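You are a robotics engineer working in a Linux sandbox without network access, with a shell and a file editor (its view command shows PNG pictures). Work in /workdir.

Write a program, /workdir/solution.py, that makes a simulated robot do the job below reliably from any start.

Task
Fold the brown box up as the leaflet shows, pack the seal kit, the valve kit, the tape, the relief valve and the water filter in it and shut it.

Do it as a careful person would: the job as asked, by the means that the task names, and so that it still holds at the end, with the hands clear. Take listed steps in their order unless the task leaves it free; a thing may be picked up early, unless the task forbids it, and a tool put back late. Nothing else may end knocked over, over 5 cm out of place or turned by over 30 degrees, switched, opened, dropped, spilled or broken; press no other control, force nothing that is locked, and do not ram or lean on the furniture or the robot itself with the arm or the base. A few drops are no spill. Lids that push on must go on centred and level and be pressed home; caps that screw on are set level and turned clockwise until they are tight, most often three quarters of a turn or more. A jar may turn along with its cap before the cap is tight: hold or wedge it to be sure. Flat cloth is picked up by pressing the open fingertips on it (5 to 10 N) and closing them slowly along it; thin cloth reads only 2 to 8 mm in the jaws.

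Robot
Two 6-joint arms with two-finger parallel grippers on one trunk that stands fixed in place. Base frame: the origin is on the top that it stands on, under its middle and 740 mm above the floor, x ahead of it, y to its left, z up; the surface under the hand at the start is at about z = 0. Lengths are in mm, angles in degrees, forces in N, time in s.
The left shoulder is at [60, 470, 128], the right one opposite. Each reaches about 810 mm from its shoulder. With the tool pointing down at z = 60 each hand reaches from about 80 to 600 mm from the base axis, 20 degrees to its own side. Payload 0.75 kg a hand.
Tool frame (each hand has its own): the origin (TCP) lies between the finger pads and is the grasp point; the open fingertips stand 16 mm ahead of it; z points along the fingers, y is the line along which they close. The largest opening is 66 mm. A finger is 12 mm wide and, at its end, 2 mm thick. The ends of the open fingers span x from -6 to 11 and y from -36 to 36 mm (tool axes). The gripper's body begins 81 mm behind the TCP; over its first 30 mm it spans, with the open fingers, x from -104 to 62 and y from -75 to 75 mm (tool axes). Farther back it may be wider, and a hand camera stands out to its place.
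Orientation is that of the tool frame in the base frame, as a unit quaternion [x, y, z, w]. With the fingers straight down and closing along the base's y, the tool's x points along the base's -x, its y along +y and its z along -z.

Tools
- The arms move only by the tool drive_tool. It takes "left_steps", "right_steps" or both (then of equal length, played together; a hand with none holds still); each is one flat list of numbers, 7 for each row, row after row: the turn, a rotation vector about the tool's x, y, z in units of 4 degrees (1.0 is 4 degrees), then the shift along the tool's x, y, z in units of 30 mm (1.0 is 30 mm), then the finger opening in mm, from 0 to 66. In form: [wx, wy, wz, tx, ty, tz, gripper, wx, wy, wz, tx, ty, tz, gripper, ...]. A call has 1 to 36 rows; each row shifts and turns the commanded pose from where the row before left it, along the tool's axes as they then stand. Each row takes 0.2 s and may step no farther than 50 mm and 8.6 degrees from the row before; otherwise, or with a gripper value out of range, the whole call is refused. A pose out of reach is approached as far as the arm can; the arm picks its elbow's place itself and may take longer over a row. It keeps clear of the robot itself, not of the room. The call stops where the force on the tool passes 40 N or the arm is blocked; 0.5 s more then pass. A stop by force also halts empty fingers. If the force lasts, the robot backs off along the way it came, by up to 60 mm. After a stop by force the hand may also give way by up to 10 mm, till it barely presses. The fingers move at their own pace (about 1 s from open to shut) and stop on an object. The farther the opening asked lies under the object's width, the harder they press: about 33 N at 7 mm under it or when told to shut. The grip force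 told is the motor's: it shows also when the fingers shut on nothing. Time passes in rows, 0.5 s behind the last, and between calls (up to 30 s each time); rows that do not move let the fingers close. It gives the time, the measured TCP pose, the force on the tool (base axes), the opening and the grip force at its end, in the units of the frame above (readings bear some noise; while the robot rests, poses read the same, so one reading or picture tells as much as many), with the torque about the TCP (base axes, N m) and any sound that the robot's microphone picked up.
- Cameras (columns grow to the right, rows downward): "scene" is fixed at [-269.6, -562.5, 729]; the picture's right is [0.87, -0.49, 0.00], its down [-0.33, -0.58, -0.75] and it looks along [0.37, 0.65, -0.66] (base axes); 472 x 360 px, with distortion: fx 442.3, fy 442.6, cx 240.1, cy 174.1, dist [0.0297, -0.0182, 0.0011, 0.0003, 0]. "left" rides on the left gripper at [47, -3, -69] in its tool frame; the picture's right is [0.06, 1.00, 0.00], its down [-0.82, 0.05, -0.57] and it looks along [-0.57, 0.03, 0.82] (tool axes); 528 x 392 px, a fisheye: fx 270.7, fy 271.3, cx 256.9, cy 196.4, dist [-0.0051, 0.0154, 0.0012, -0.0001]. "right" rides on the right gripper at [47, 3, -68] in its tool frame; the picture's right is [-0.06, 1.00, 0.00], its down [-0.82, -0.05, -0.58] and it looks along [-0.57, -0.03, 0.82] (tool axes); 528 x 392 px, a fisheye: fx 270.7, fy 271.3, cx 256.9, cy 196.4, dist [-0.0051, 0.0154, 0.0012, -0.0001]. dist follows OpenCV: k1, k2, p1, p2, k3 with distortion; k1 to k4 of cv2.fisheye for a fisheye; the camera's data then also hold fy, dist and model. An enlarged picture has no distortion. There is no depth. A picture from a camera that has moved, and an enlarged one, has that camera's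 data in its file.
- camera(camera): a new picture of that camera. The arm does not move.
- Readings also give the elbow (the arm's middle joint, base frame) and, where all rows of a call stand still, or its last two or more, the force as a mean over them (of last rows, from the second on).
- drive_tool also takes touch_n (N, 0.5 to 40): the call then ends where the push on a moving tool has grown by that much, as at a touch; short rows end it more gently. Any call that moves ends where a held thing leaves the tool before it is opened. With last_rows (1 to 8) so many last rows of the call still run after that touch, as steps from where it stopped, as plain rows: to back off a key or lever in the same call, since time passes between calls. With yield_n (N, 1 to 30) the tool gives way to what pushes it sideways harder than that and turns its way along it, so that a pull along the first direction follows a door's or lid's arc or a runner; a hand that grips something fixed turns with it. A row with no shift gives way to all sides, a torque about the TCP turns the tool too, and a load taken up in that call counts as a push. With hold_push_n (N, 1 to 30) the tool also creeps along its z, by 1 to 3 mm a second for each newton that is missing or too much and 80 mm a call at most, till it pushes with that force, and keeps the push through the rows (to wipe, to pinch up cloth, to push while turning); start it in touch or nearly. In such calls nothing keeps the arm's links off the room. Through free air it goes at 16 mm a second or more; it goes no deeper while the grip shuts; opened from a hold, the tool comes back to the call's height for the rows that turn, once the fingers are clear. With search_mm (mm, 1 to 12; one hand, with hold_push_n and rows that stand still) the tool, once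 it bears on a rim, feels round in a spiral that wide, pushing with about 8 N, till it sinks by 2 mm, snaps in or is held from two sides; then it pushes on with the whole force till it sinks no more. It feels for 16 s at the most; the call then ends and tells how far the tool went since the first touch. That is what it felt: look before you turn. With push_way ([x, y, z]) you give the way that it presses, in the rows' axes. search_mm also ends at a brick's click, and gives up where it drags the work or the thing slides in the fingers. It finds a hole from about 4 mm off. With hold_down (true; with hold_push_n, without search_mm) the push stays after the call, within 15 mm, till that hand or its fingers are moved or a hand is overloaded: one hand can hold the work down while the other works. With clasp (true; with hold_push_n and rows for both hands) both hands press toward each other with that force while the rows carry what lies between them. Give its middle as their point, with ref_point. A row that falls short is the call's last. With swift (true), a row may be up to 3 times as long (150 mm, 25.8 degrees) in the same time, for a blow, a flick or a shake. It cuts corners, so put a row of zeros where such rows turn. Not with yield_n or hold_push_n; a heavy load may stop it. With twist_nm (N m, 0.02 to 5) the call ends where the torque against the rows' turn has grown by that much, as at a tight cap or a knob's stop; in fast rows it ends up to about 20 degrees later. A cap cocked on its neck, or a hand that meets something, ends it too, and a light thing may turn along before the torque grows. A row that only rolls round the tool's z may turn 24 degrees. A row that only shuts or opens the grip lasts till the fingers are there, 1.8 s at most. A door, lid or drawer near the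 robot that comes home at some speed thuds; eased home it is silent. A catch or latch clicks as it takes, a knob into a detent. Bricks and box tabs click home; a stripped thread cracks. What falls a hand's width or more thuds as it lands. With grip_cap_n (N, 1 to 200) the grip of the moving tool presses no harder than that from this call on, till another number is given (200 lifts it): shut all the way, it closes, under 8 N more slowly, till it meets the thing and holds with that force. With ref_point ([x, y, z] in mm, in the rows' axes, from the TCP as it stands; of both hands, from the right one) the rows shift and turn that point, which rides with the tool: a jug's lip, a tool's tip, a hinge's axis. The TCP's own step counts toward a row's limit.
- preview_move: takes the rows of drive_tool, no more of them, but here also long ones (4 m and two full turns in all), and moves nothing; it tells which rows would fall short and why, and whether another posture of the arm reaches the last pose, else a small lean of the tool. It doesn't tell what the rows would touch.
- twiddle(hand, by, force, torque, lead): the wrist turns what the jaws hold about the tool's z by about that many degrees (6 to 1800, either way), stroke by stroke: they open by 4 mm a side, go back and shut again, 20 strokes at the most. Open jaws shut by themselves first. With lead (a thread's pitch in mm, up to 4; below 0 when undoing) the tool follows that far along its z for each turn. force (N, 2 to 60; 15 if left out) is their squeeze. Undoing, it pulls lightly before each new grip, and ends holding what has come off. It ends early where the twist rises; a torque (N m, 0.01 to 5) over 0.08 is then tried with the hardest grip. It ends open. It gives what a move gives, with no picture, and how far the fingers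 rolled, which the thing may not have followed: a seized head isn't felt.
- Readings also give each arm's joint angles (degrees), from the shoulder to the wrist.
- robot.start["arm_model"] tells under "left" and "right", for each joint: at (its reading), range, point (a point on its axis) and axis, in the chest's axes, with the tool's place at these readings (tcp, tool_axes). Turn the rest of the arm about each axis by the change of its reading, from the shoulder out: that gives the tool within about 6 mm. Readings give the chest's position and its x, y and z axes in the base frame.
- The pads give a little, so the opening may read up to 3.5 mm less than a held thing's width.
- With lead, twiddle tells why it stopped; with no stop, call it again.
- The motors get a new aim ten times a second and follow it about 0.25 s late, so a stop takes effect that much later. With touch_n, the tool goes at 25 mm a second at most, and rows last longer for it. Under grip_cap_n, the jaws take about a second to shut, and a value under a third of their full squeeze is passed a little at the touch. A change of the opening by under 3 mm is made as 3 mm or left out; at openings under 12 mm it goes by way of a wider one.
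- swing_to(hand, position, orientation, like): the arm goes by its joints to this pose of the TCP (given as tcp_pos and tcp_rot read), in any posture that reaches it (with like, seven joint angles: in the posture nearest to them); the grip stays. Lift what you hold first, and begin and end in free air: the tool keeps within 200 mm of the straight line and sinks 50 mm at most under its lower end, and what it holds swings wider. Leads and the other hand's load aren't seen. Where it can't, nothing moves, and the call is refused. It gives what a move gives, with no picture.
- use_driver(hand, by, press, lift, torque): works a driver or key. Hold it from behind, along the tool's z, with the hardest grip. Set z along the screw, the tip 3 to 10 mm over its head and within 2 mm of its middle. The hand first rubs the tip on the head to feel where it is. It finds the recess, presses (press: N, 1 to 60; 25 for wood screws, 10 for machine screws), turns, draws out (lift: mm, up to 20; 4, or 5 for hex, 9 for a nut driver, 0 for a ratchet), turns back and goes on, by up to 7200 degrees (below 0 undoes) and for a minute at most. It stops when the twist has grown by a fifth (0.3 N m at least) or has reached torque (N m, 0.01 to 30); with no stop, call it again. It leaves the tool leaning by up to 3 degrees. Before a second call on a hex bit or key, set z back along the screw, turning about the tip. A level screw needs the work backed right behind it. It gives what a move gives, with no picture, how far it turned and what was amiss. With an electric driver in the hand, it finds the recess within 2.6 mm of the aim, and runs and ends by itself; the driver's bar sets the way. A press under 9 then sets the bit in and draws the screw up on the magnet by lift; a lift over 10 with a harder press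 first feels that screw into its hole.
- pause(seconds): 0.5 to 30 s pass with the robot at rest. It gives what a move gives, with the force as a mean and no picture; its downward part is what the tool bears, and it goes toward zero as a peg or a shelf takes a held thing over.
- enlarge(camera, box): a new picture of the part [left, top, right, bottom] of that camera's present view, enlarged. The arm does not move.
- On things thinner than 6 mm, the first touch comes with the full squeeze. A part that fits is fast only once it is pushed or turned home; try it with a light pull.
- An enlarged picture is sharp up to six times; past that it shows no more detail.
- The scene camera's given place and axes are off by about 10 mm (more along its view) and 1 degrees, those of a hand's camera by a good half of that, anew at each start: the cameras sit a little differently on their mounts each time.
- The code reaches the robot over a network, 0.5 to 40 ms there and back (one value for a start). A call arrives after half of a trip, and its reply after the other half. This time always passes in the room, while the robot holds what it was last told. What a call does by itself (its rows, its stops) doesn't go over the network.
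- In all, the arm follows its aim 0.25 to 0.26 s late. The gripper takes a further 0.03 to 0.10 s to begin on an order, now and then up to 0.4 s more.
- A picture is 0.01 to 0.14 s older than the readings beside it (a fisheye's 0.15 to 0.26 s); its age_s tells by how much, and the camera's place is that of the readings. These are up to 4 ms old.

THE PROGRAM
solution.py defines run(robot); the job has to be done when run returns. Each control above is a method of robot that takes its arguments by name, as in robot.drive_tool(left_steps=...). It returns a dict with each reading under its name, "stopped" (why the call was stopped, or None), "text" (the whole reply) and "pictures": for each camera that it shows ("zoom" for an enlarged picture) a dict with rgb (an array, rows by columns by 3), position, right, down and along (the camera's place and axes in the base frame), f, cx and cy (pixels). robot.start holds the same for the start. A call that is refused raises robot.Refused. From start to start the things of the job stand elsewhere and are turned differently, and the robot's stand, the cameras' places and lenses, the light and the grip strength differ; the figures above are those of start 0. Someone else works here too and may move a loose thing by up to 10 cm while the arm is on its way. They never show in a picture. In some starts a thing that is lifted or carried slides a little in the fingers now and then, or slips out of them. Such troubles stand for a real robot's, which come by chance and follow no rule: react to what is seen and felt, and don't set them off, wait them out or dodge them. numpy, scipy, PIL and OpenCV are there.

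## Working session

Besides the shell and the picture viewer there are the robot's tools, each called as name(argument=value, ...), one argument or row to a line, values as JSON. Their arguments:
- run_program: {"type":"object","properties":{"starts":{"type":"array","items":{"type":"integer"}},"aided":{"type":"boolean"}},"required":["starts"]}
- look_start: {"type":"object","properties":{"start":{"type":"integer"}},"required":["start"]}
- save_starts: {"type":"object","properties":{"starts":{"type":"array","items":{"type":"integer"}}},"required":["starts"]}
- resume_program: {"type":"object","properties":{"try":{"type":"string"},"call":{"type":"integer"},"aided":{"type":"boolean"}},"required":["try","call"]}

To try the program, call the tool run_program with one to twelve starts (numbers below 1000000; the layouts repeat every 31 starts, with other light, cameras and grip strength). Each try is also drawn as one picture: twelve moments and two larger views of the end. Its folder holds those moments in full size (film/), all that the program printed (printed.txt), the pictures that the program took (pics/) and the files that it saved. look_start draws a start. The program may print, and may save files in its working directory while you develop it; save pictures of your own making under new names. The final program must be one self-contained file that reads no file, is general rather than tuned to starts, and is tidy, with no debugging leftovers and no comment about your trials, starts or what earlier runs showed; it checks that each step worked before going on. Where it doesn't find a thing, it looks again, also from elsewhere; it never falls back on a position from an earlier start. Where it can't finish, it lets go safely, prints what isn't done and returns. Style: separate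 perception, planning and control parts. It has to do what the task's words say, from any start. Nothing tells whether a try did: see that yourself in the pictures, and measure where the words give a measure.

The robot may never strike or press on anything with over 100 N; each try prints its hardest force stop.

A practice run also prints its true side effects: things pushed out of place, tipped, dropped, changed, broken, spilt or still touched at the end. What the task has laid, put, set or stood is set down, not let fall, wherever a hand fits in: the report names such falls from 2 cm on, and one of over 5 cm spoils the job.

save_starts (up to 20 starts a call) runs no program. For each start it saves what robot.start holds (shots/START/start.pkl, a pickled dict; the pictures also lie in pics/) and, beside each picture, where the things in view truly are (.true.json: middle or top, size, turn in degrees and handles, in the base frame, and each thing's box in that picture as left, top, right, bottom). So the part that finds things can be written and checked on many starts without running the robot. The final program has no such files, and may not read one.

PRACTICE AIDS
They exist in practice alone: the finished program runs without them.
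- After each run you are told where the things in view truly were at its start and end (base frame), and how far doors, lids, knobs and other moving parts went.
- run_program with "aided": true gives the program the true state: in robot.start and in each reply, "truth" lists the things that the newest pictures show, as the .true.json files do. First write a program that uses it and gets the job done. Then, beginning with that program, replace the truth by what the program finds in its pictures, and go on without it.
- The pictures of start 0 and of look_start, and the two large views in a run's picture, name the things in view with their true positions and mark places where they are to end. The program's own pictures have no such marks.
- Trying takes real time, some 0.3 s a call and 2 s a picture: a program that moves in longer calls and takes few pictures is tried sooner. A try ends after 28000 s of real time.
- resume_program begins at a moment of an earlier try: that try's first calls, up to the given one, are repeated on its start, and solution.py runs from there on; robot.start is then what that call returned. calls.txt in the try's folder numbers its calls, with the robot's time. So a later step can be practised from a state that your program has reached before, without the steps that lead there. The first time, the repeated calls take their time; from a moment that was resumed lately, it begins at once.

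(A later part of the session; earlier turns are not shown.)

run_program(
  starts=[49,100,105,109,245,143],
  aided=true,
)

```text
start 49: the program ran to its end; ended at 344 s after 221 calls; force stops 0; side effects: none; picture: runs/064_start49/film.png
truly, at the start (base frame, mm): brown box middle [60.0, 172.0, 2.0], turned -20.0 degrees; seal kit middle [13.0, -190.0, 22.0], turned -8.0 degrees; brown box inside top [60.0, 174.0, 3.0], turned -20.0 degrees; valve kit middle [3.0, -289.0, 22.0], turned -3.0 degrees; tape middle [112.0, -200.0, 21.0], turned -96.0 degrees; relief valve middle [107.0, -300.0, 23.0], turned -96.0 degrees; water filter middle [197.0, -259.0, 23.0], turned -6.0 degrees; box leaflet middle [395.0, 110.0, 133.0], turned -97.0 degrees; brown box right front ear middle [149.0, 26.0, 2.0], turned to -0.0 degrees (shut 90.0, open 0.0); brown box right side middle [185.0, 128.0, 2.0], turned to 0.0 degrees (shut 90.0, open 0.0); brown box right back ear middle [221.0, 229.0, 2.0], turned to 0.0 degrees (shut 90.0, open 0.0); brown box front wall middle [23.0, 70.0, 2.0], turned to -0.0 degrees (shut 90.0, open 0.0); brown box wall top middle [13.0, 42.0, 2.0], turned to -0.0 degrees (shut 90.0, open 0.0); spares board middle [92.0, -248.0, 6.0], turned -96.0 degrees; brown box inner wall middle [3.0, 14.0, 2.0], turned to 0.0 degrees (shut 90.0, open 0.0); brown box back wall middle [96.0, 274.0, 2.0], turned to -0.0 degrees (shut 90.0, open 0.0)
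truly, at the end (base frame, mm): brown box middle [162.0, 217.0, 2.0], turned 0.0 degrees; seal kit middle [13.0, -190.0, 22.0], turned -8.0 degrees; brown box inside top [162.0, 218.0, 3.0], turned 0.0 degrees; valve kit middle [3.0, -289.0, 22.0], turned -3.0 degrees; tape middle [112.0, -200.0, 21.0], turned -96.0 degrees; relief valve middle [107.0, -300.0, 23.0], turned -96.0 degrees; water filter middle [197.0, -259.0, 23.0], turned -6.0 degrees; brown box left side middle [57.0, 217.0, 28.0], turned to 91.7 degrees (shut 90.0, open 0.0); brown box right side middle [267.0, 216.0, 28.0], turned to 93.0 degrees (shut 90.0, open 0.0); brown box front wall middle [162.0, 108.0, 2.0], turned to 0.0 degrees (shut 90.0, open 0.0); brown box left back ear middle [40.0, 319.0, 29.0], turned to -34.2 degrees (shut 90.0, open 0.0); brown box left front ear middle [40.0, 114.0, 29.0], turned to -34.2 degrees (shut 90.0, open 0.0); brown box back wall middle [162.0, 325.0, 2.0], turned to 0.1 degrees (shut 90.0, open 0.0); brown box wall top middle [162.0, 78.0, 2.0], turned to 0.9 degrees (shut 90.0, open 0.0); brown box right front ear middle [280.0, 112.0, 29.0], turned to -25.6 degrees (shut 90.0, open 0.0); brown box inner wall middle [162.0, 49.0, 2.0], turned to 0.2 degrees (shut 90.0, open 0.0)
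truly, parts that move: brown box right front ear turns from 90 (shut) to 0 (open) degrees: -0 at the start, -70.2 to 5.6 on the way, -25.6 at the end; brown box right side turns from 90 (shut) to 0 (open) degrees: 0 at the start, 0 to 158.5 on the way, 93 at the end; brown box right back ear turns from 90 (shut) to 0 (open) degrees: 0 at the start, -70.2 to 0.2 on the way, -38 at the end; brown box front wall turns from 90 (shut) to 0 (open) degrees: -0 at the start, -0.1 to 0.4 on the way, 0 at the end; brown box wall top turns from 90 (shut) to 0 (open) degrees: -0 at the start, -0 to 1.1 on the way, 0.9 at the end; brown box inner wall turns from 90 (shut) to 0 (open) degrees: 0 at the start, 0 to 0.2 on the way, 0.2 at the end; brown box back wall turns from 90 (shut) to 0 (open) degrees: -0 at the start, -0.9 to 0.2 on the way, 0.1 at the end; brown box right lid wing turns from 90 (shut) to 0 (open) degrees: 0 at the start, 0 to 0 on the way, 0 at the end
Trying again: the right side does not rise.
Trying again: the box is not where it was.

start 100: the program ran to its end; ended at 218 s after 138 calls; force stops 0; side effects: none; picture: runs/064_start100/film.png
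truly, at the start (base frame, mm): brown box middle [32.0, 149.0, 2.0], turned 0.0 degrees; seal kit middle [20.0, -194.0, 22.0], turned -12.0 degrees; brown box inside top [32.0, 151.0, 3.0], turned 0.0 degrees; valve kit middle [4.0, -292.0, 22.0], turned -7.0 degrees; tape middle [119.0, -210.0, 21.0], turned -100.0 degrees; relief valve middle [107.0, -310.0, 23.0], turned -100.0 degrees; water filter middle [199.0, -275.0, 23.0], turned -10.0 degrees; brown box right lid wing middle [155.0, 364.0, 2.0], turned to 0.0 degrees (shut 90.0, open 0.0); spares board middle [96.0, -257.0, 6.0], turned -100.0 degrees; brown box right back ear middle [165.0, 257.0, 2.0], turned to 0.0 degrees (shut 90.0, open 0.0); orange t-shirt middle [616.0, -284.0, 46.0], its own corners (two of the hem, then the upper outer ends) [[518.0, -241.0, 2.0], [550.0, -260.0, 1.0], [520.0, -324.0, 30.0], [520.0, -309.0, 4.0]], the middle of its top edge [675.0, -305.0, 79.0], 12% lying open; brown box lid middle [33.0, 361.0, 2.0], turned to 0.0 degrees (shut 90.0, open 0.0)
truly, at the end (base frame, mm): brown box middle [-16.0, 208.0, 2.0], turned -6.0 degrees; seal kit middle [20.0, -194.0, 22.0], turned -12.0 degrees; brown box inside top [-16.0, 210.0, 3.0], turned -6.0 degrees; valve kit middle [4.0, -292.0, 22.0], turned -7.0 degrees; tape middle [119.0, -210.0, 21.0], turned -100.0 degrees; relief valve middle [107.0, -310.0, 23.0], turned -100.0 degrees; water filter middle [199.0, -275.0, 23.0], turned -10.0 degrees; brown box right front ear middle [104.0, 86.0, 2.0], turned to 0.9 degrees (shut 90.0, open 0.0); brown box right side middle [116.0, 193.0, 2.0], turned to 1.0 degrees (shut 90.0, open 0.0); brown box front wall middle [-28.0, 100.0, 2.0], turned to -0.0 degrees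 (shut 90.0, open 0.0); brown box wall top middle [-31.0, 71.0, 2.0], turned to 0.1 degrees (shut 90.0, open 0.0); brown box inner wall middle [-35.0, 42.0, 2.0], turned to -0.0 degrees (shut 90.0, open 0.0); brown box right back ear middle [128.0, 300.0, 2.0], turned to 0.1 degrees (shut 90.0, open 0.0); brown box back wall middle [-4.0, 316.0, 2.0], turned to 0.0 degrees (shut 90.0, open 0.0); brown box left front ear middle [-160.0, 116.0, 2.0], turned to 0.1 degrees (shut 90.0, open 0.0); brown box left side middle [-148.0, 223.0, 2.0], turned to 0.2 degrees (shut 90.0, open 0.0)
truly, parts that move: brown box right lid wing turns from 90 (shut) to 0 (open) degrees: 0 at the start, 0 to 0 on the way, 0 at the end; brown box right back ear turns from 90 (shut) to 0 (open) degrees: 0 at the start, 0 to 0.1 on the way, 0.1 at the end; brown box lid turns from 90 (shut) to 0 (open) degrees: 0 at the start, 0 to 0 on the way, -0 at the end; brown box right side turns from 90 (shut) to 0 (open) degrees: 0 at the start, 0 to 2.5 on the way, 1 at the end; brown box back wall turns from 90 (shut) to 0 (open) degrees: -0 at the start, -0.2 to -0 on the way, 0 at the end; brown box right front ear turns from 90 (shut) to 0 (open) degrees: -0 at the start, -0 to 4.5 on the way, 0.9 at the end; brown box front wall turns from 90 (shut) to 0 (open) degrees: -0 at the start, -0 to 0.1 on the way, -0 at the end; brown box left back ear turns from 90 (shut) to 0 (open) degrees: 0 at the start, 0 to 0.1 on the way, 0.1 at the end
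Trying again: a move fell short.
Trying again: stopped in row 7 (left hand): the arm was blocked (hand on the other arm); the commanded pose is now the measured one.
Trying again: a move fell short.
Trying again: a move fell short.

start 105: the program ran to its end; ended at 277 s after 192 calls; force stops 0; side effects: none; picture: runs/064_start105/film.png
truly, at the start (base frame, mm): brown box middle [67.0, 179.0, 2.0], turned 26.0 degrees; seal kit middle [10.0, -130.0, 22.0], turned -8.0 degrees; brown box inside top [67.0, 181.0, 3.0], turned 26.0 degrees; valve kit middle [1.0, -230.0, 22.0], turned -3.0 degrees; tape middle [110.0, -140.0, 21.0], turned -96.0 degrees; relief valve middle [105.0, -240.0, 23.0], turned -96.0 degrees; water filter middle [195.0, -198.0, 23.0], turned -6.0 degrees; box leaflet middle [372.0, -34.0, 133.0], turned -93.0 degrees; brown box inner wall middle [140.0, 28.0, 2.0], turned to -0.0 degrees (shut 90.0, open 0.0); brown box right front ear middle [234.0, 140.0, 2.0], turned to -0.0 degrees (shut 90.0, open 0.0); brown box wall top middle [127.0, 55.0, 2.0], turned to -0.0 degrees (shut 90.0, open 0.0); brown box front wall middle [114.0, 82.0, 2.0], turned to -0.0 degrees (shut 90.0, open 0.0); spares board middle [90.0, -188.0, 6.0], turned -96.0 degrees; brown box right side middle [187.0, 237.0, 2.0], turned to 0.0 degrees (shut 90.0, open 0.0); orange t-shirt middle [616.0, -284.0, 46.0], its own corners (two of the hem, then the upper outer ends) [[518.0, -241.0, 2.0], [550.0, -260.0, 1.0], [520.0, -324.0, 30.0], [520.0, -309.0, 4.0]], the middle of its top edge [675.0, -305.0, 79.0], 12% lying open; brown box left side middle [-53.0, 122.0, 2.0], turned to 0.0 degrees (shut 90.0, open 0.0)
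truly, at the end (base frame, mm): brown box middle [146.0, 214.0, 2.0], turned 1.0 degrees; seal kit middle [10.0, -130.0, 22.0], turned -8.0 degrees; brown box inside top [146.0, 216.0, 3.0], turned 1.0 degrees; valve kit middle [1.0, -230.0, 22.0], turned -3.0 degrees; tape middle [110.0, -140.0, 21.0], turned -96.0 degrees; relief valve middle [105.0, -240.0, 23.0], turned -96.0 degrees; brown box left side middle [41.0, 213.0, 28.0], turned to 92.4 degrees (shut 90.0, open 0.0); brown box right side middle [252.0, 216.0, 28.0], turned to 91.9 degrees (shut 90.0, open 0.0); brown box front wall middle [148.0, 106.0, 2.0], turned to 0.0 degrees (shut 90.0, open 0.0); brown box left front ear middle [25.0, 110.0, 29.0], turned to -35.4 degrees (shut 90.0, open 0.0); brown box back wall middle [145.0, 322.0, 2.0], turned to 0.0 degrees (shut 90.0, open 0.0); brown box left back ear middle [23.0, 315.0, 29.0], turned to -35.3 degrees (shut 90.0, open 0.0); brown box right front ear middle [266.0, 111.0, 28.0], turned to -25.6 degrees (shut 90.0, open 0.0); brown box right back ear middle [267.0, 318.0, 29.0], turned to -34.5 degrees (shut 90.0, open 0.0); brown box wall top middle [148.0, 76.0, 2.0], turned to 0.9 degrees (shut 90.0, open 0.0); brown box inner wall middle [148.0, 47.0, 2.0], turned to 0.2 degrees (shut 90.0, open 0.0)
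truly, parts that move: brown box inner wall turns from 90 (shut) to 0 (open) degrees: -0 at the start, -0 to 0.2 on the way, 0.2 at the end; brown box right front ear turns from 90 (shut) to 0 (open) degrees: -0 at the start, -67.5 to 24.6 on the way, -25.6 at the end; brown box wall top turns from 90 (shut) to 0 (open) degrees: -0 at the start, -0 to 1 on the way, 0.9 at the end; brown box front wall turns from 90 (shut) to 0 (open) degrees: -0 at the start, -0.1 to 2.1 on the way, 0 at the end; brown box right side turns from 90 (shut) to 0 (open) degrees: 0 at the start, 0 to 157.8 on the way, 91.9 at the end; brown box left side turns from 90 (shut) to 0 (open) degrees: 0 at the start, 0 to 157.1 on the way, 92.4 at the end; brown box right back ear turns from 90 (shut) to 0 (open) degrees: 0 at the start, -67.5 to 0.1 on the way, -34.5 at the end; brown box back wall turns from 90 (shut) to 0 (open) degrees: -0 at the start, -1.4 to 0.5 on the way, 0 at the end
Trying again: the box is not where it was.
Trying again: the box is not where it was.

start 109: the program ran to its end; ended at 228 s after 166 calls; force stops 0; side effects: none; picture: runs/064_start109/film.png
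truly, at the start (base frame, mm): brown box middle [192.0, -58.0, 2.0], turned 170.0 degrees; seal kit middle [236.0, 209.0, 22.0], turned 178.0 degrees; brown box inside top [192.0, -60.0, 3.0], turned 170.0 degrees; valve kit middle [236.0, 309.0, 22.0], turned -177.0 degrees; tape middle [136.0, 209.0, 21.0], turned 90.0 degrees; relief valve middle [131.0, 309.0, 23.0], turned 90.0 degrees; water filter middle [46.0, 259.0, 23.0], turned -180.0 degrees; brown box left front ear middle [342.0, 23.0, 2.0], turned to -0.0 degrees (shut 90.0, open 0.0); brown box front wall middle [212.0, 48.0, 2.0], turned to -0.0 degrees (shut 90.0, open 0.0); brown box left side middle [323.0, -82.0, 2.0], turned to 0.0 degrees (shut 90.0, open 0.0); brown box wall top middle [217.0, 77.0, 2.0], turned to -0.0 degrees (shut 90.0, open 0.0); brown box inner wall middle [222.0, 106.0, 2.0], turned to -0.0 degrees (shut 90.0, open 0.0); brown box left back ear middle [304.0, -188.0, 2.0], turned to 0.0 degrees (shut 90.0, open 0.0); brown box back wall middle [173.0, -165.0, 2.0], turned to -0.0 degrees (shut 90.0, open 0.0); brown box right front ear middle [81.0, 71.0, 2.0], turned to -0.0 degrees (shut 90.0, open 0.0); brown box right side middle [61.0, -35.0, 2.0], turned to 0.0 degrees (shut 90.0, open 0.0)
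truly, at the end (base frame, mm): brown box middle [149.0, -306.0, 2.0], turned -175.0 degrees; seal kit middle [236.0, 209.0, 22.0], turned 178.0 degrees; brown box inside top [149.0, -308.0, 3.0], turned -175.0 degrees; valve kit middle [236.0, 309.0, 22.0], turned -177.0 degrees; tape middle [136.0, 209.0, 21.0], turned 90.0 degrees; relief valve middle [131.0, 309.0, 23.0], turned 90.0 degrees; brown box right front ear middle [11.0, -210.0, 15.0], turned to 10.6 degrees (shut 90.0, open 0.0); brown box right side middle [18.0, -317.0, 10.0], turned to 17.5 degrees (shut 90.0, open 0.0); brown box left front ear middle [263.0, -194.0, 29.0], turned to -36.9 degrees (shut 90.0, open 0.0); brown box inner wall middle [135.0, -139.0, 2.0], turned to 0.4 degrees (shut 90.0, open 0.0); brown box wall top middle [138.0, -168.0, 2.0], turned to 0.8 degrees (shut 90.0, open 0.0); brown box front wall middle [140.0, -198.0, 2.0], turned to -0.0 degrees (shut 90.0, open 0.0); brown box left side middle [254.0, -297.0, 28.0], turned to 92.2 degrees (shut 90.0, open 0.0); box leaflet middle [-191.0, -24.0, 133.0], turned 96.0 degrees; brown box right back ear middle [27.0, -424.0, 10.0], turned to 1.0 degrees (shut 90.0, open 0.0); brown box left back ear middle [280.0, -397.0, 29.0], turned to -36.9 degrees (shut 90.0, open 0.0)
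truly, parts that move: brown box left front ear turns from 90 (shut) to 0 (open) degrees: -0 at the start, -70.6 to 42 on the way, -36.9 at the end; brown box front wall turns from 90 (shut) to 0 (open) degrees: -0 at the start, -0 to 1 on the way, -0 at the end; brown box left side turns from 90 (shut) to 0 (open) degrees: 0 at the start, 0 to 158.6 on the way, 92.2 at the end; brown box wall top turns from 90 (shut) to 0 (open) degrees: -0 at the start, -0 to 0.8 on the way, 0.8 at the end; brown box inner wall turns from 90 (shut) to 0 (open) degrees: -0 at the start, -0 to 0.4 on the way, 0.4 at the end; brown box left back ear turns from 90 (shut) to 0 (open) degrees: 0 at the start, -70.5 to 0.1 on the way, -36.9 at the end; brown box back wall turns from 90 (shut) to 0 (open) degrees: -0 at the start, -1.4 to 0.1 on the way, -0 at the end; brown box right front ear turns from 90 (shut) to 0 (open) degrees: -0 at the start, -0 to 43 on the way, 10.6 at the end
Trying again: the box is not where it was.
Trying again: the hands have no room to work together.
Trying again: the hands have no room to work together.
Trying again: the hands have no room to work together.

start 245: the program ran to its end; ended at 288 s after 192 calls; force stops 0; side effects: kit box is still touched; kit box front is still touched; kit box right front ear is still touched; picture: runs/064_start245/film.png
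truly, at the start (base frame, mm): brown box middle [43.0, 183.0, 2.0], turned -5.0 degrees; seal kit middle [4.0, -207.0, 22.0], turned 8.0 degrees; brown box inside top [43.0, 184.0, 3.0], turned -5.0 degrees; valve kit middle [21.0, -305.0, 22.0], turned 13.0 degrees; tape middle [102.0, -189.0, 21.0], turned -80.0 degrees; relief valve middle [124.0, -287.0, 23.0], turned -80.0 degrees; water filter middle [199.0, -223.0, 23.0], turned 10.0 degrees; box leaflet middle [430.0, 119.0, 133.0], turned -75.0 degrees; brown box right front ear middle [167.0, 64.0, 2.0], turned to -0.0 degrees (shut 90.0, open 0.0); brown box right side middle [176.0, 171.0, 2.0], turned to 0.0 degrees (shut 90.0, open 0.0); spares board middle [96.0, -241.0, 6.0], turned -80.0 degrees; brown box wall top middle [32.0, 45.0, 2.0], turned to -0.0 degrees (shut 90.0, open 0.0); brown box inner wall middle [29.0, 16.0, 2.0], turned to -0.0 degrees (shut 90.0, open 0.0); brown box front wall middle [34.0, 75.0, 2.0], turned to -0.0 degrees (shut 90.0, open 0.0); brown box right back ear middle [185.0, 279.0, 2.0], turned to 0.0 degrees (shut 90.0, open 0.0); orange t-shirt middle [617.0, -284.0, 46.0], its own corners (two of the hem, then the upper outer ends) [[518.0, -241.0, 2.0], [550.0, -259.0, 1.0], [520.0, -323.0, 30.0], [520.0, -309.0, 4.0]], the middle of its top edge [675.0, -305.0, 79.0], 12% lying open
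truly, at the end (base frame, mm): brown box middle [0.0, 233.0, 2.0], turned -21.0 degrees; seal kit middle [4.0, -207.0, 22.0], turned 8.0 degrees; brown box inside top [1.0, 234.0, 3.0], turned -21.0 degrees; valve kit middle [21.0, -305.0, 22.0], turned 13.0 degrees; tape middle [102.0, -189.0, 21.0], turned -80.0 degrees; relief valve middle [124.0, -287.0, 23.0], turned -80.0 degrees; water filter middle [199.0, -223.0, 23.0], turned 10.0 degrees; brown box right front ear middle [85.0, 84.0, 3.0], turned to 1.3 degrees (shut 90.0, open 0.0); brown box front wall middle [-39.0, 132.0, 2.0], turned to 0.0 degrees (shut 90.0, open 0.0); brown box wall top middle [-50.0, 104.0, 2.0], turned to 0.1 degrees (shut 90.0, open 0.0); brown box inner wall middle [-61.0, 77.0, 2.0], turned to 0.0 degrees (shut 90.0, open 0.0); brown box right side middle [124.0, 184.0, 2.0], turned to 0.8 degrees (shut 90.0, open 0.0); brown box left front ear middle [-163.0, 181.0, 2.0], turned to 0.2 degrees (shut 90.0, open 0.0); brown box left side middle [-124.0, 281.0, 2.0], turned to 0.2 degrees (shut 90.0, open 0.0); brown box back wall middle [40.0, 334.0, 2.0], turned to -0.2 degrees (shut 90.0, open 0.0); brown box right back ear middle [163.0, 284.0, 2.0], turned to 0.0 degrees (shut 90.0, open 0.0)
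truly, parts that move: brown box right front ear turns from 90 (shut) to 0 (open) degrees: -0 at the start, -0 to 4 on the way, 1.3 at the end; brown box right side turns from 90 (shut) to 0 (open) degrees: 0 at the start, -0.1 to 3.7 on the way, 0.8 at the end; brown box wall top turns from 90 (shut) to 0 (open) degrees: -0 at the start, -0 to 0.3 on the way, 0.1 at the end; brown box inner wall turns from 90 (shut) to 0 (open) degrees: -0 at the start, -0 to -0 on the way, 0 at the end; brown box front wall turns from 90 (shut) to 0 (open) degrees: -0 at the start, -0 to 0.2 on the way, 0 at the end; brown box right back ear turns from 90 (shut) to 0 (open) degrees: 0 at the start, 0 to 0.1 on the way, 0 at the end; brown box back wall turns from 90 (shut) to 0 (open) degrees: -0 at the start, -0.3 to 0.1 on the way, -0.2 at the end; brown box right lid wing turns from 90 (shut) to 0 (open) degrees: 0 at the start, 0 to 0.1 on the way, 0.1 at the end
Trying again: stopped in row 2 (right hand): the arm was blocked (hand on something outside); the commanded pose is now the measured one.
Trying again: the right side does not rise.
Trying again: a move fell short.
Trying again: an arm has no free way.

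start 143: the program ran to its end; ended at 208 s after 166 calls; force stops 0; side effects: kit box is still touched; kit box front is still touched; kit box right front ear is still touched; picture: runs/064_start143/film.png
truly, at the start (base frame, mm): brown box middle [91.0, 187.0, 2.0], turned 1.0 degrees; seal kit middle [28.0, -139.0, 22.0], turned -4.0 degrees; brown box inside top [91.0, 189.0, 3.0], turned 1.0 degrees; valve kit middle [24.0, -239.0, 22.0], turned 1.0 degrees; tape middle [128.0, -142.0, 21.0], turned -92.0 degrees; relief valve middle [129.0, -242.0, 23.0], turned -92.0 degrees; water filter middle [216.0, -195.0, 23.0], turned -2.0 degrees; box leaflet middle [399.0, 113.0, 133.0], turned -86.0 degrees; brown box right front ear middle [225.0, 81.0, 2.0], turned to -0.0 degrees (shut 90.0, open 0.0); brown box inner wall middle [92.0, 20.0, 2.0], turned to -0.0 degrees (shut 90.0, open 0.0); brown box wall top middle [92.0, 49.0, 2.0], turned to -0.0 degrees (shut 90.0, open 0.0); brown box right side middle [224.0, 189.0, 2.0], turned to 0.0 degrees (shut 90.0, open 0.0); brown box front wall middle [92.0, 79.0, 2.0], turned to -0.0 degrees (shut 90.0, open 0.0); spares board middle [111.0, -192.0, 6.0], turned -92.0 degrees; brown box right back ear middle [223.0, 296.0, 2.0], turned to 0.0 degrees (shut 90.0, open 0.0); brown box left front ear middle [-41.0, 79.0, 2.0], turned to -0.0 degrees (shut 90.0, open 0.0)
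truly, at the end (base frame, mm): brown box middle [45.0, 192.0, 2.0], turned -4.0 degrees; seal kit middle [28.0, -139.0, 22.0], turned -4.0 degrees; brown box inside top [45.0, 193.0, 3.0], turned -4.0 degrees; valve kit middle [24.0, -239.0, 22.0], turned 1.0 degrees; tape middle [128.0, -142.0, 21.0], turned -92.0 degrees; relief valve middle [129.0, -242.0, 23.0], turned -92.0 degrees; water filter middle [216.0, -195.0, 23.0], turned -2.0 degrees; brown box right front ear middle [169.0, 74.0, 2.0], turned to 0.0 degrees (shut 90.0, open 0.0); brown box front wall middle [37.0, 84.0, 2.0], turned to -0.0 degrees (shut 90.0, open 0.0); brown box wall top middle [34.0, 54.0, 2.0], turned to 0.1 degrees (shut 90.0, open 0.0); brown box inner wall middle [32.0, 25.0, 2.0], turned to 0.0 degrees (shut 90.0, open 0.0); brown box left front ear middle [-96.0, 95.0, 2.0], turned to 0.0 degrees (shut 90.0, open 0.0); brown box right side middle [178.0, 181.0, 2.0], turned to 0.0 degrees (shut 90.0, open 0.0); brown box left side middle [-88.0, 202.0, 2.0], turned to 0.1 degrees (shut 90.0, open 0.0); brown box back wall middle [53.0, 299.0, 2.0], turned to -0.0 degrees (shut 90.0, open 0.0); brown box left back ear middle [-79.0, 309.0, 2.0], turned to 0.1 degrees (shut 90.0, open 0.0)
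truly, parts that move: brown box right front ear turns from 90 (shut) to 0 (open) degrees: -0 at the start, -0 to 0.9 on the way, 0 at the end; brown box inner wall turns from 90 (shut) to 0 (open) degrees: -0 at the start, -0 to -0 on the way, 0 at the end; brown box wall top turns from 90 (shut) to 0 (open) degrees: -0 at the start, -0 to 0.1 on the way, 0.1 at the end; brown box right side turns from 90 (shut) to 0 (open) degrees: 0 at the start, -0.2 to 0.7 on the way, 0 at the end; brown box front wall turns from 90 (shut) to 0 (open) degrees: -0 at the start, -0 to -0 on the way, -0 at the end; brown box right back ear turns from 90 (shut) to 0 (open) degrees: 0 at the start, 0 to 0 on the way, 0 at the end; brown box left front ear turns from 90 (shut) to 0 (open) degrees: -0 at the start, -0 to -0 on the way, 0 at the end; brown box back wall turns from 90 (shut) to 0 (open) degrees: -0 at the start, -0 to -0 on the way, -0 at the end
Trying again: a move fell short.
Trying again: the right side does not rise.
Trying again: stopped in row 1 (right hand): the arm was blocked (hand on something outside); the commanded pose is now the measured one.
Trying again: stopped in row 3 (right hand): the arm was blocked (hand on something outside); the commanded pose is now the measured one.
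```

```bash
cd /workdir; for d in runs/064_*; do echo $d; grep -E '^(drawn|push|lift|TROUBLE|EXC|real|  !|CHECKPOINT (cal|s2))' $d/out.txt | sed -E 's/ \([-0-9. ]+\) e/ e/' | cut -c1-150; done
```

```text
runs/064_start100
CHECKPOINT cal call 38 t 102.9 [32 149 0] 
drawn  #45 l e(1.2 2.9 0.8) F(-2 -6 7) g66 [88 186 2] 
  ! ['right hand out of reach, approached as far as the arm can: row 3 (row 3: the arm would meet the other arm; short by 10.0 mm and 1.0 degrees)']
  ! ['left hand out of reach, approached as far as the arm can: row 1 (row 1: the arm would meet the other arm; short by 5.0 mm and 1.0 degrees)', 'ri
TROUBLE #64 a move fell short | play < play < work < lift_edge < lift_side < fold_side [88 186 2] 
  ! ['left hand out of reach, approached as far as the arm can: row 4 (row 4: the arm would meet the other arm; short by 5.0 mm and 1.0 degrees)', 'ri
push   #88 r e(-0.8 6.6 0.3) F(17 16 1) g66 [57 194 -1] 
  ! ['stopped in row 7 (left hand): the arm was blocked (hand on the other arm); the commanded pose is now the measured one']
TROUBLE #89 stopped in row 7 (left hand): the arm was blocked (hand on the other arm); the commanded p | play < work < lift_edge < lift_side < fold_si
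  ! ['left hand out of reach, approached as far as the arm can: row 4 (row 4: the arm would meet the other arm; short by 5.0 mm and 1.0 degrees)']
push   #113 r e(-1.7 3.8 0.3) F(21 13 2) g66 [56 190 -2] rfe=1
  ! ['right hand out of reach, approached as far as the arm can: row 1 (row 1: the arm would meet the other arm; short by 12.0 mm and 1.0 degrees)']
TROUBLE #114 a move fell short | play < work < lift_edge < lift_side < fold_side [56 190 -2] rfe=1
  ! ["right hand out of reach, approached as far as the arm can: row 4 (row 4: the arm would meet the robot's body; short by 22.0 mm and 3.0 degrees)"
TROUBLE #128 a move fell short | play < try_travel < travel < approach < take_stand < _dts < lift_side < fold_side [-16 208 -6] rs=1 rfe=1
  ! ["right hand out of reach, approached as far as the arm can: row 1 (row 1: the arm would meet the robot's body; short by 24.0 mm and 2.0 degrees)"
TROUBLE #138 a move fell short | play < try_travel < travel < approach < take_stand < _dts < lift_side < fold_side [-16 208 -6] rs=1 rfe=1
EXC play:1498 < try_travel:1569 < travel:1548 < approach:1749 < take_stand:1830 < _dts:2532 < lift_side:1912 < fold_side:1929 < attempt:2387 < go:2514
real 351 cpu 30 [-16 208 -6] rs=1 rfe=1
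runs/064_start105
CHECKPOINT cal call 37 t 89.4 [67 179 26] 
drawn  #44 l e(2.5 2.5 0.3) F(-1 -7 8) g66 [66 193 25] 
push   #62 l e(-0.7 1.3 0.3) F(18 -6 -1) g66 [65 193 25] 
lift   #63 l e(-21.1 1.8 -4.1) F(1 -0 -3) g66 [66 192 25] rs=8 rfe=2 lfe=1
push   #70 l e(0.2 1.5 0.0) F(18 -5 0) g66 [66 192 26] rs=8 rfe=2 lfe=1
lift   #71 l e(-3.7 0.8 -0.8) F(8 3 1) g66 [66 192 26 t1] front=1 back=-1 rs=49 rfe=25 lfe=1
  ! ['stopped in row 4 (left hand): the held thing left the tool; the commanded pose is now the measured one']
TROUBLE #86 the box is not where it was | approach < take_stand < _dts < fold_side [51 203 26] rs=21 rfe=6 lfe=1
CHECKPOINT s2 call 133 t 199.2 [133 210 -1] rim=1 rs=92 rbe=-35 rfe=-35 lfe~1
push   #147 l e(2.2 0.1 0.2) F(-18 -8 0) g66 [134 210 -2] rim=1 rs=92 rbe~-35 rfe=-35 lfe=1
lift   #148 l e(2.8 1.3 -0.2) F(-9 1 0) g66 [135 210 -2 t2] front=2 rim=1 back=-1 rs=92 rbe~-35 rfe=-35 ls=43 lfe=25
TROUBLE #160 the box is not where it was | approach < take_stand < _dts < fold_side [146 214 1] rim=1 rs=92 rbe=-35 rfe=-25 ls=16 lfe=6
real 450 cpu 31 [146 214 1] rim=1 rs=92 rbe=-34 rfe=-26 ls=92 lbe=-35 lfe=-35
runs/064_start109
CHECKPOINT cal call 29 t 68.7 [192 -58 170] 
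drawn  #36 r e(2.4 4.4 1.4) F(2 -6 12) g66 [188 -182 170] 
push   #54 r e(4.0 -1.5 -4.2) F(-21 -8 -3) g66 [188 -182 170] ls=3 lfe=1
lift   #55 r e(16.4 -3.8 -6.1) F(-8 -5 1) g66 [189 -182 170 t1] front=1 back=-1 rfe=1 ls=45 lfe=42
  ! ['stopped in row 4 (right hand): the held thing left the tool; the commanded pose is now the measured one']
CHECKPOINT s2 call 101 t 158.5 [167 -216 179] rim=1 rbe~1 rfe~1 ls=93 lbe=-37 lfe=-37
push   #114 r e(-1.4 0.1 0.1) F(18 -5 -2) g66 [167 -216 179] rim=1 rbe=1 rfe=1 ls=92 lbe=-37 lfe=-37
lift   #115 r e(-10.1 0.4 0.5) F(6 0 -1) g66 [167 -216 179 t1] rim=1 back=-1 rs=43 rbe=1 rfe=43 ls=92 lbe=-37 lfe=-37
TROUBLE #127 the box is not where it was | approach < take_stand < _dts < fold_side [148 -306 -175 t1] rim=1 rs=27 rbe=1 rfe=5 ls=92 lbe=-37 lfe=-37
TROUBLE #137 the hands have no room to work together | take_stand < _dts < fold_side [149 -306 -175] rim=1 rs=18 rbe=1 rfe=11 ls=92 lbe=-37 lfe=-37
TROUBLE #147 the hands have no room to work together | take_stand < _dts < fold_side [149 -306 -175] rim=1 rs=18 rbe=1 rfe=11 ls=92 lbe=-37 lfe=-37
TROUBLE #157 the hands have no room to work together | take_stand < _dts < fold_side [149 -306 -175] rim=1 rs=18 rbe=1 rfe=11 ls=92 lbe=-37 lfe=-37
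TROUBLE #166 the hands have no room to work together | take_stand < _dts < fold_side [149 -306 -175] rim=1 rs=18 rbe=1 rfe=11 ls=92 lbe=-37 lfe=-37
EXC take_stand:1829 < _dts:2532 < fold_side:1936 < attempt:2387 < go:2514 < exp:2541 < run:2483 <run_path>.Trouble: the hands have no room to work tog
real 396 cpu 31 [149 -306 -175] rim=1 rs=18 rbe=1 rfe=11 ls=92 lbe=-37 lfe=-37
runs/064_start143
CHECKPOINT cal call 31 t 67.5 [91 187 1] 
  ! ['left hand out of reach, approached as far as the arm can: row 3 (row 3: the arm would meet the other arm; short by 3.0 mm and 0.0 degrees)']
  ! ['left hand out of reach, approached as far as the arm can: row 1 (row 1: the arm would meet the other arm; short by 5.0 mm and 1.0 degrees)', 'ri
push   #45 r e(-1.8 4.8 0.2) F(16 13 3) g66 [90 188 0] 
  ! ['right hand out of reach, approached as far as the arm can: row 1 (row 1: the arm would meet the other arm; short by 10.0 mm and 1.0 degrees)']
  ! ['right hand out of reach, approached as far as the arm can: row 1 (row 1: the arm would meet the other arm; short by 4.0 mm and 0.0 degrees)']
TROUBLE #47 a move fell short | play < play < work < lift_edge < lift_side < fold_side [90 188 0] 
push   #71 r e(-1.6 2.8 0.1) F(20 12 2) g66 [41 201 -3] 
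lift   #72 r e(-53.2 7.2 -6.7) F(1 11 -2) g66 [43 201 -3] 
push   #79 r e(-1.5 3.2 0.1) F(17 2 -0) g66 [43 201 -3] 
lift   #80 r e(-52.1 7.5 -8.6) F(1 5 -3) g66 [44 200 -3] 
push   #87 r e(-1.3 4.1 0.2) F(17 2 1) g66 [44 200 -3] 
lift   #88 r e(-53.8 7.1 -8.1) F(-0 5 -3) g66 [45 200 -4] rfe=1
TROUBLE #93 the right side does not rise | lift_side < fold_side [45 200 -4] rfe=1
push   #115 r e(-1.1 3.4 -0.1) F(17 2 -1) g66 [44 201 -4] rfe=1
  ! ['stopped in row 1 (right hand): the arm was blocked (hand on something outside); the commanded pose is now the measured one']
TROUBLE #116 stopped in row 1 (right hand): the arm was blocked (hand on something outside); the comman | play < work < lift_edge < lift_side < fold_s
push   #140 r e(-1.2 3.7 0.0) F(18 1 -0) g66 [44 198 -4] 
  ! ['stopped in row 3 (right hand): the arm was blocked (hand on something outside); the commanded pose is now the measured one']
TROUBLE #141 stopped in row 3 (right hand): the arm was blocked (hand on something outside); the comman | play < work < lift_edge < lift_side < fold_s
push   #165 r e(-1.2 6.2 0.1) F(19 6 0) g66 [45 192 -4] 
  ! ['stopped in row 1 (right hand): the arm was blocked (hand on something outside); the commanded pose is now the measured one']
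TROUBLE #166 stopped in row 1 (right hand): the arm was blocked (hand on something outside); the comman | play < work < lift_edge < lift_side < fold_s
EXC play:1490 < work:1849 < lift_edge:1863 < lift_side:1917 < fold_side:1929 < attempt:2387 < go:2514 < exp:2541 < run:2483 <run_path>.Trouble: stoppe
real 378 cpu 28 [45 192 -4] 
runs/064_start245
CHECKPOINT cal call 38 t 109.8 [43 183 -5] 
drawn  #45 l e(1.1 1.7 0.9) F(-3 -6 8) g66 [77 194 -4] 
push   #63 r e(-2.6 4.2 0.2) F(19 13 4) g66 [76 195 -4] 
  ! ['right hand out of reach, approached as far as the arm can: row 1 (row 1: the arm would meet the other arm; short by 5.0 mm and 1.0 degrees)']
  ! ['right hand out of reach, approached as far as the arm can: row 1 (row 1: the arm would meet the other arm; short by 4.0 mm and 0.0 degrees)']
lift   #66 r e(-54.8 7.9 -19.1) F(2 15 -1) g66 [78 195 -5] 
push   #73 r e(-0.1 5.4 0.5) F(19 14 8) g66 [78 195 -5] 
  ! ['right hand out of reach, approached as far as the arm can: row 1 (row 1: the arm would meet the other arm; short by 8.0 mm and 1.0 degrees)', 's
TROUBLE #74 stopped in row 2 (right hand): the arm was blocked (hand on something outside); the comman | play < work < lift_edge < lift_side < fold_si
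push   #98 r e(-1.5 5.2 0.2) F(17 4 -1) g66 [77 191 -6] 
  ! ['right hand out of reach, approached as far as the arm can: row 1 (row 1: the arm would meet the other arm; short by 4.0 mm and 0.0 degrees)']
lift   #100 r e(-53.3 5.5 -13.9) F(-1 1 -3) g66 [77 191 -7] 
push   #107 r e(-0.8 4.5 0.5) F(17 2 1) g66 [77 191 -7] 
  ! ['right hand out of reach, approached as far as the arm can: row 1 (row 1: the arm would meet the other arm; short by 7.0 mm and 1.0 degrees)']
lift   #109 r e(-53.7 2.4 -17.6) F(-1 -3 -3) g66 [78 190 -8] 
push   #116 r e(-0.4 4.4 0.7) F(18 11 7) g66 [78 190 -8] 
lift   #117 r e(-53.5 -0.3 -21.8) F(-0 -3 -4) g66 [78 190 -9] 
TROUBLE #122 the right side does not rise | lift_side < fold_side [78 190 -9] 
push   #146 r e(-0.2 4.2 0.5) F(19 15 2) g66 [78 190 -9] 
  ! ['right hand out of reach, approached as far as the arm can: row 1 (row 1: the arm would meet the other arm; short by 11.0 mm and 1.0 degrees)']
  ! ['right hand out of reach, approached as far as the arm can: row 1 (row 1: the arm would meet the other arm; short by 3.0 mm and 0.0 degrees)']
TROUBLE #148 a move fell short | play < play < work < lift_edge < lift_side < fold_side [78 190 -9] 
TROUBLE #159 an arm has no free way | travel < approach < take_stand < _dts < lift_side < fold_side [13 220 -17] 
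push   #183 l e(-17.2 -4.9 0.1) F(12 -5 1) g66 [4 229 -20] 
lift   #184 l e(-24.3 -3.8 -6.3) F(4 -8 -2) g66 [1 232 -21] rs=1 rfe=1
  ! ["left hand out of reach, approached as far as the arm can: row 3 (row 3: the arm would meet the robot's body; short by 10.0 mm and 1.0 degrees)"]
  ! ["left hand out of reach, approached as far as the arm can: row 1 (row 1: the arm would meet the robot's body; short by 12.0 mm and 1.0 degrees)"]
TROUBLE #192 a move fell short | play < play < work < lift_edge < lift_side < fold_side [0 233 -21] rs=1 rfe=1
EXC play:1498 < play:1499 < work:1849 < lift_edge:1861 < lift_side:1917 < fold_side:1929 < attempt:2387 < go:2514 < exp:2541 < run:2483 <run_path>.Tro
real 496 cpu 39 [0 233 -21] rs=1 rfe=1
runs/064_start49
CHECKPOINT cal call 35 t 96.2 [60 172 -20] 
drawn  #42 l e(-1.0 0.5 1.1) F(0 -8 6) g66 [78 191 -20] 
push   #60 r e(-1.8 4.1 0.8) F(17 1 -1) g66 [78 191 -20] rs=1
lift   #61 r e(-47.8 -5.5 -7.6) F(0 -1 -4) g66 [78 191 -20] 
push   #68 r e(-0.6 4.9 2.0) F(19 -12 -1) g66 [78 191 -20] rs=3 rfe=2
lift   #69 r e(-48.1 -3.8 -6.6) F(-0 -2 -4) g66 [78 191 -20] 
push   #76 r e(-0.7 5.0 -0.4) F(18 -1 -1) g66 [78 191 -20] 
lift   #77 r e(-48.4 -1.8 -3.2) F(-2 8 -1) g66 [78 191 -20] rs=1 rfe=1
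TROUBLE #82 the right side does not rise | lift_side < fold_side [78 191 -20] rs=1 rfe=1
push   #104 r e(-1.3 4.2 1.3) F(19 -8 -2) g66 [78 190 -20] rs=2 rfe=2
lift   #105 r e(-47.7 -4.3 0.8) F(1 -7 -3) g66 [78 191 -20] rs=7 rfe=6
CHECKPOINT s2 call 151 t 251.1 [146 209 -2] rim=1 rs=93 rbe=-38 rfe=-38
push   #165 l e(2.0 -2.7 0.1) F(-17 -7 -1) g66 [146 209 -2] rim=1 rs=93 rbe~-38 rfe=-38
lift   #166 l e(22.3 -2.1 -3.2) F(-1 -1 -4) g66 [146 209 -2] rim=1 rs=93 rbe~-38 rfe=-38 ls=6 lfe=2
push   #173 l e(1.6 -2.2 0.2) F(-17 -5 -1) g66 [146 209 -2] rim=1 rs=93 rbe~-38 rfe=-38 ls=7 lfe=2
lift   #174 l e(4.5 -1.2 -2.0) F(-7 1 1) g66 [146 209 -2 t1] rim=1 back=-1 rs=93 rbe~-38 rfe=-38 ls=43 lfe=32
  ! ['stopped in row 3 (left hand): the held thing left the tool; the commanded pose is now the measured one']
TROUBLE #189 the box is not where it was | approach < take_stand < _dts < fold_side [161 217 0] rim=1 rs=93 rbe=-38 rfe=-27 ls=17 lfe=6
real 571 cpu 39 [162 217 0] rim=1 rs=93 rbe~-38 rfe=-26 ls=92 lbe=-34 lfe=-34
```

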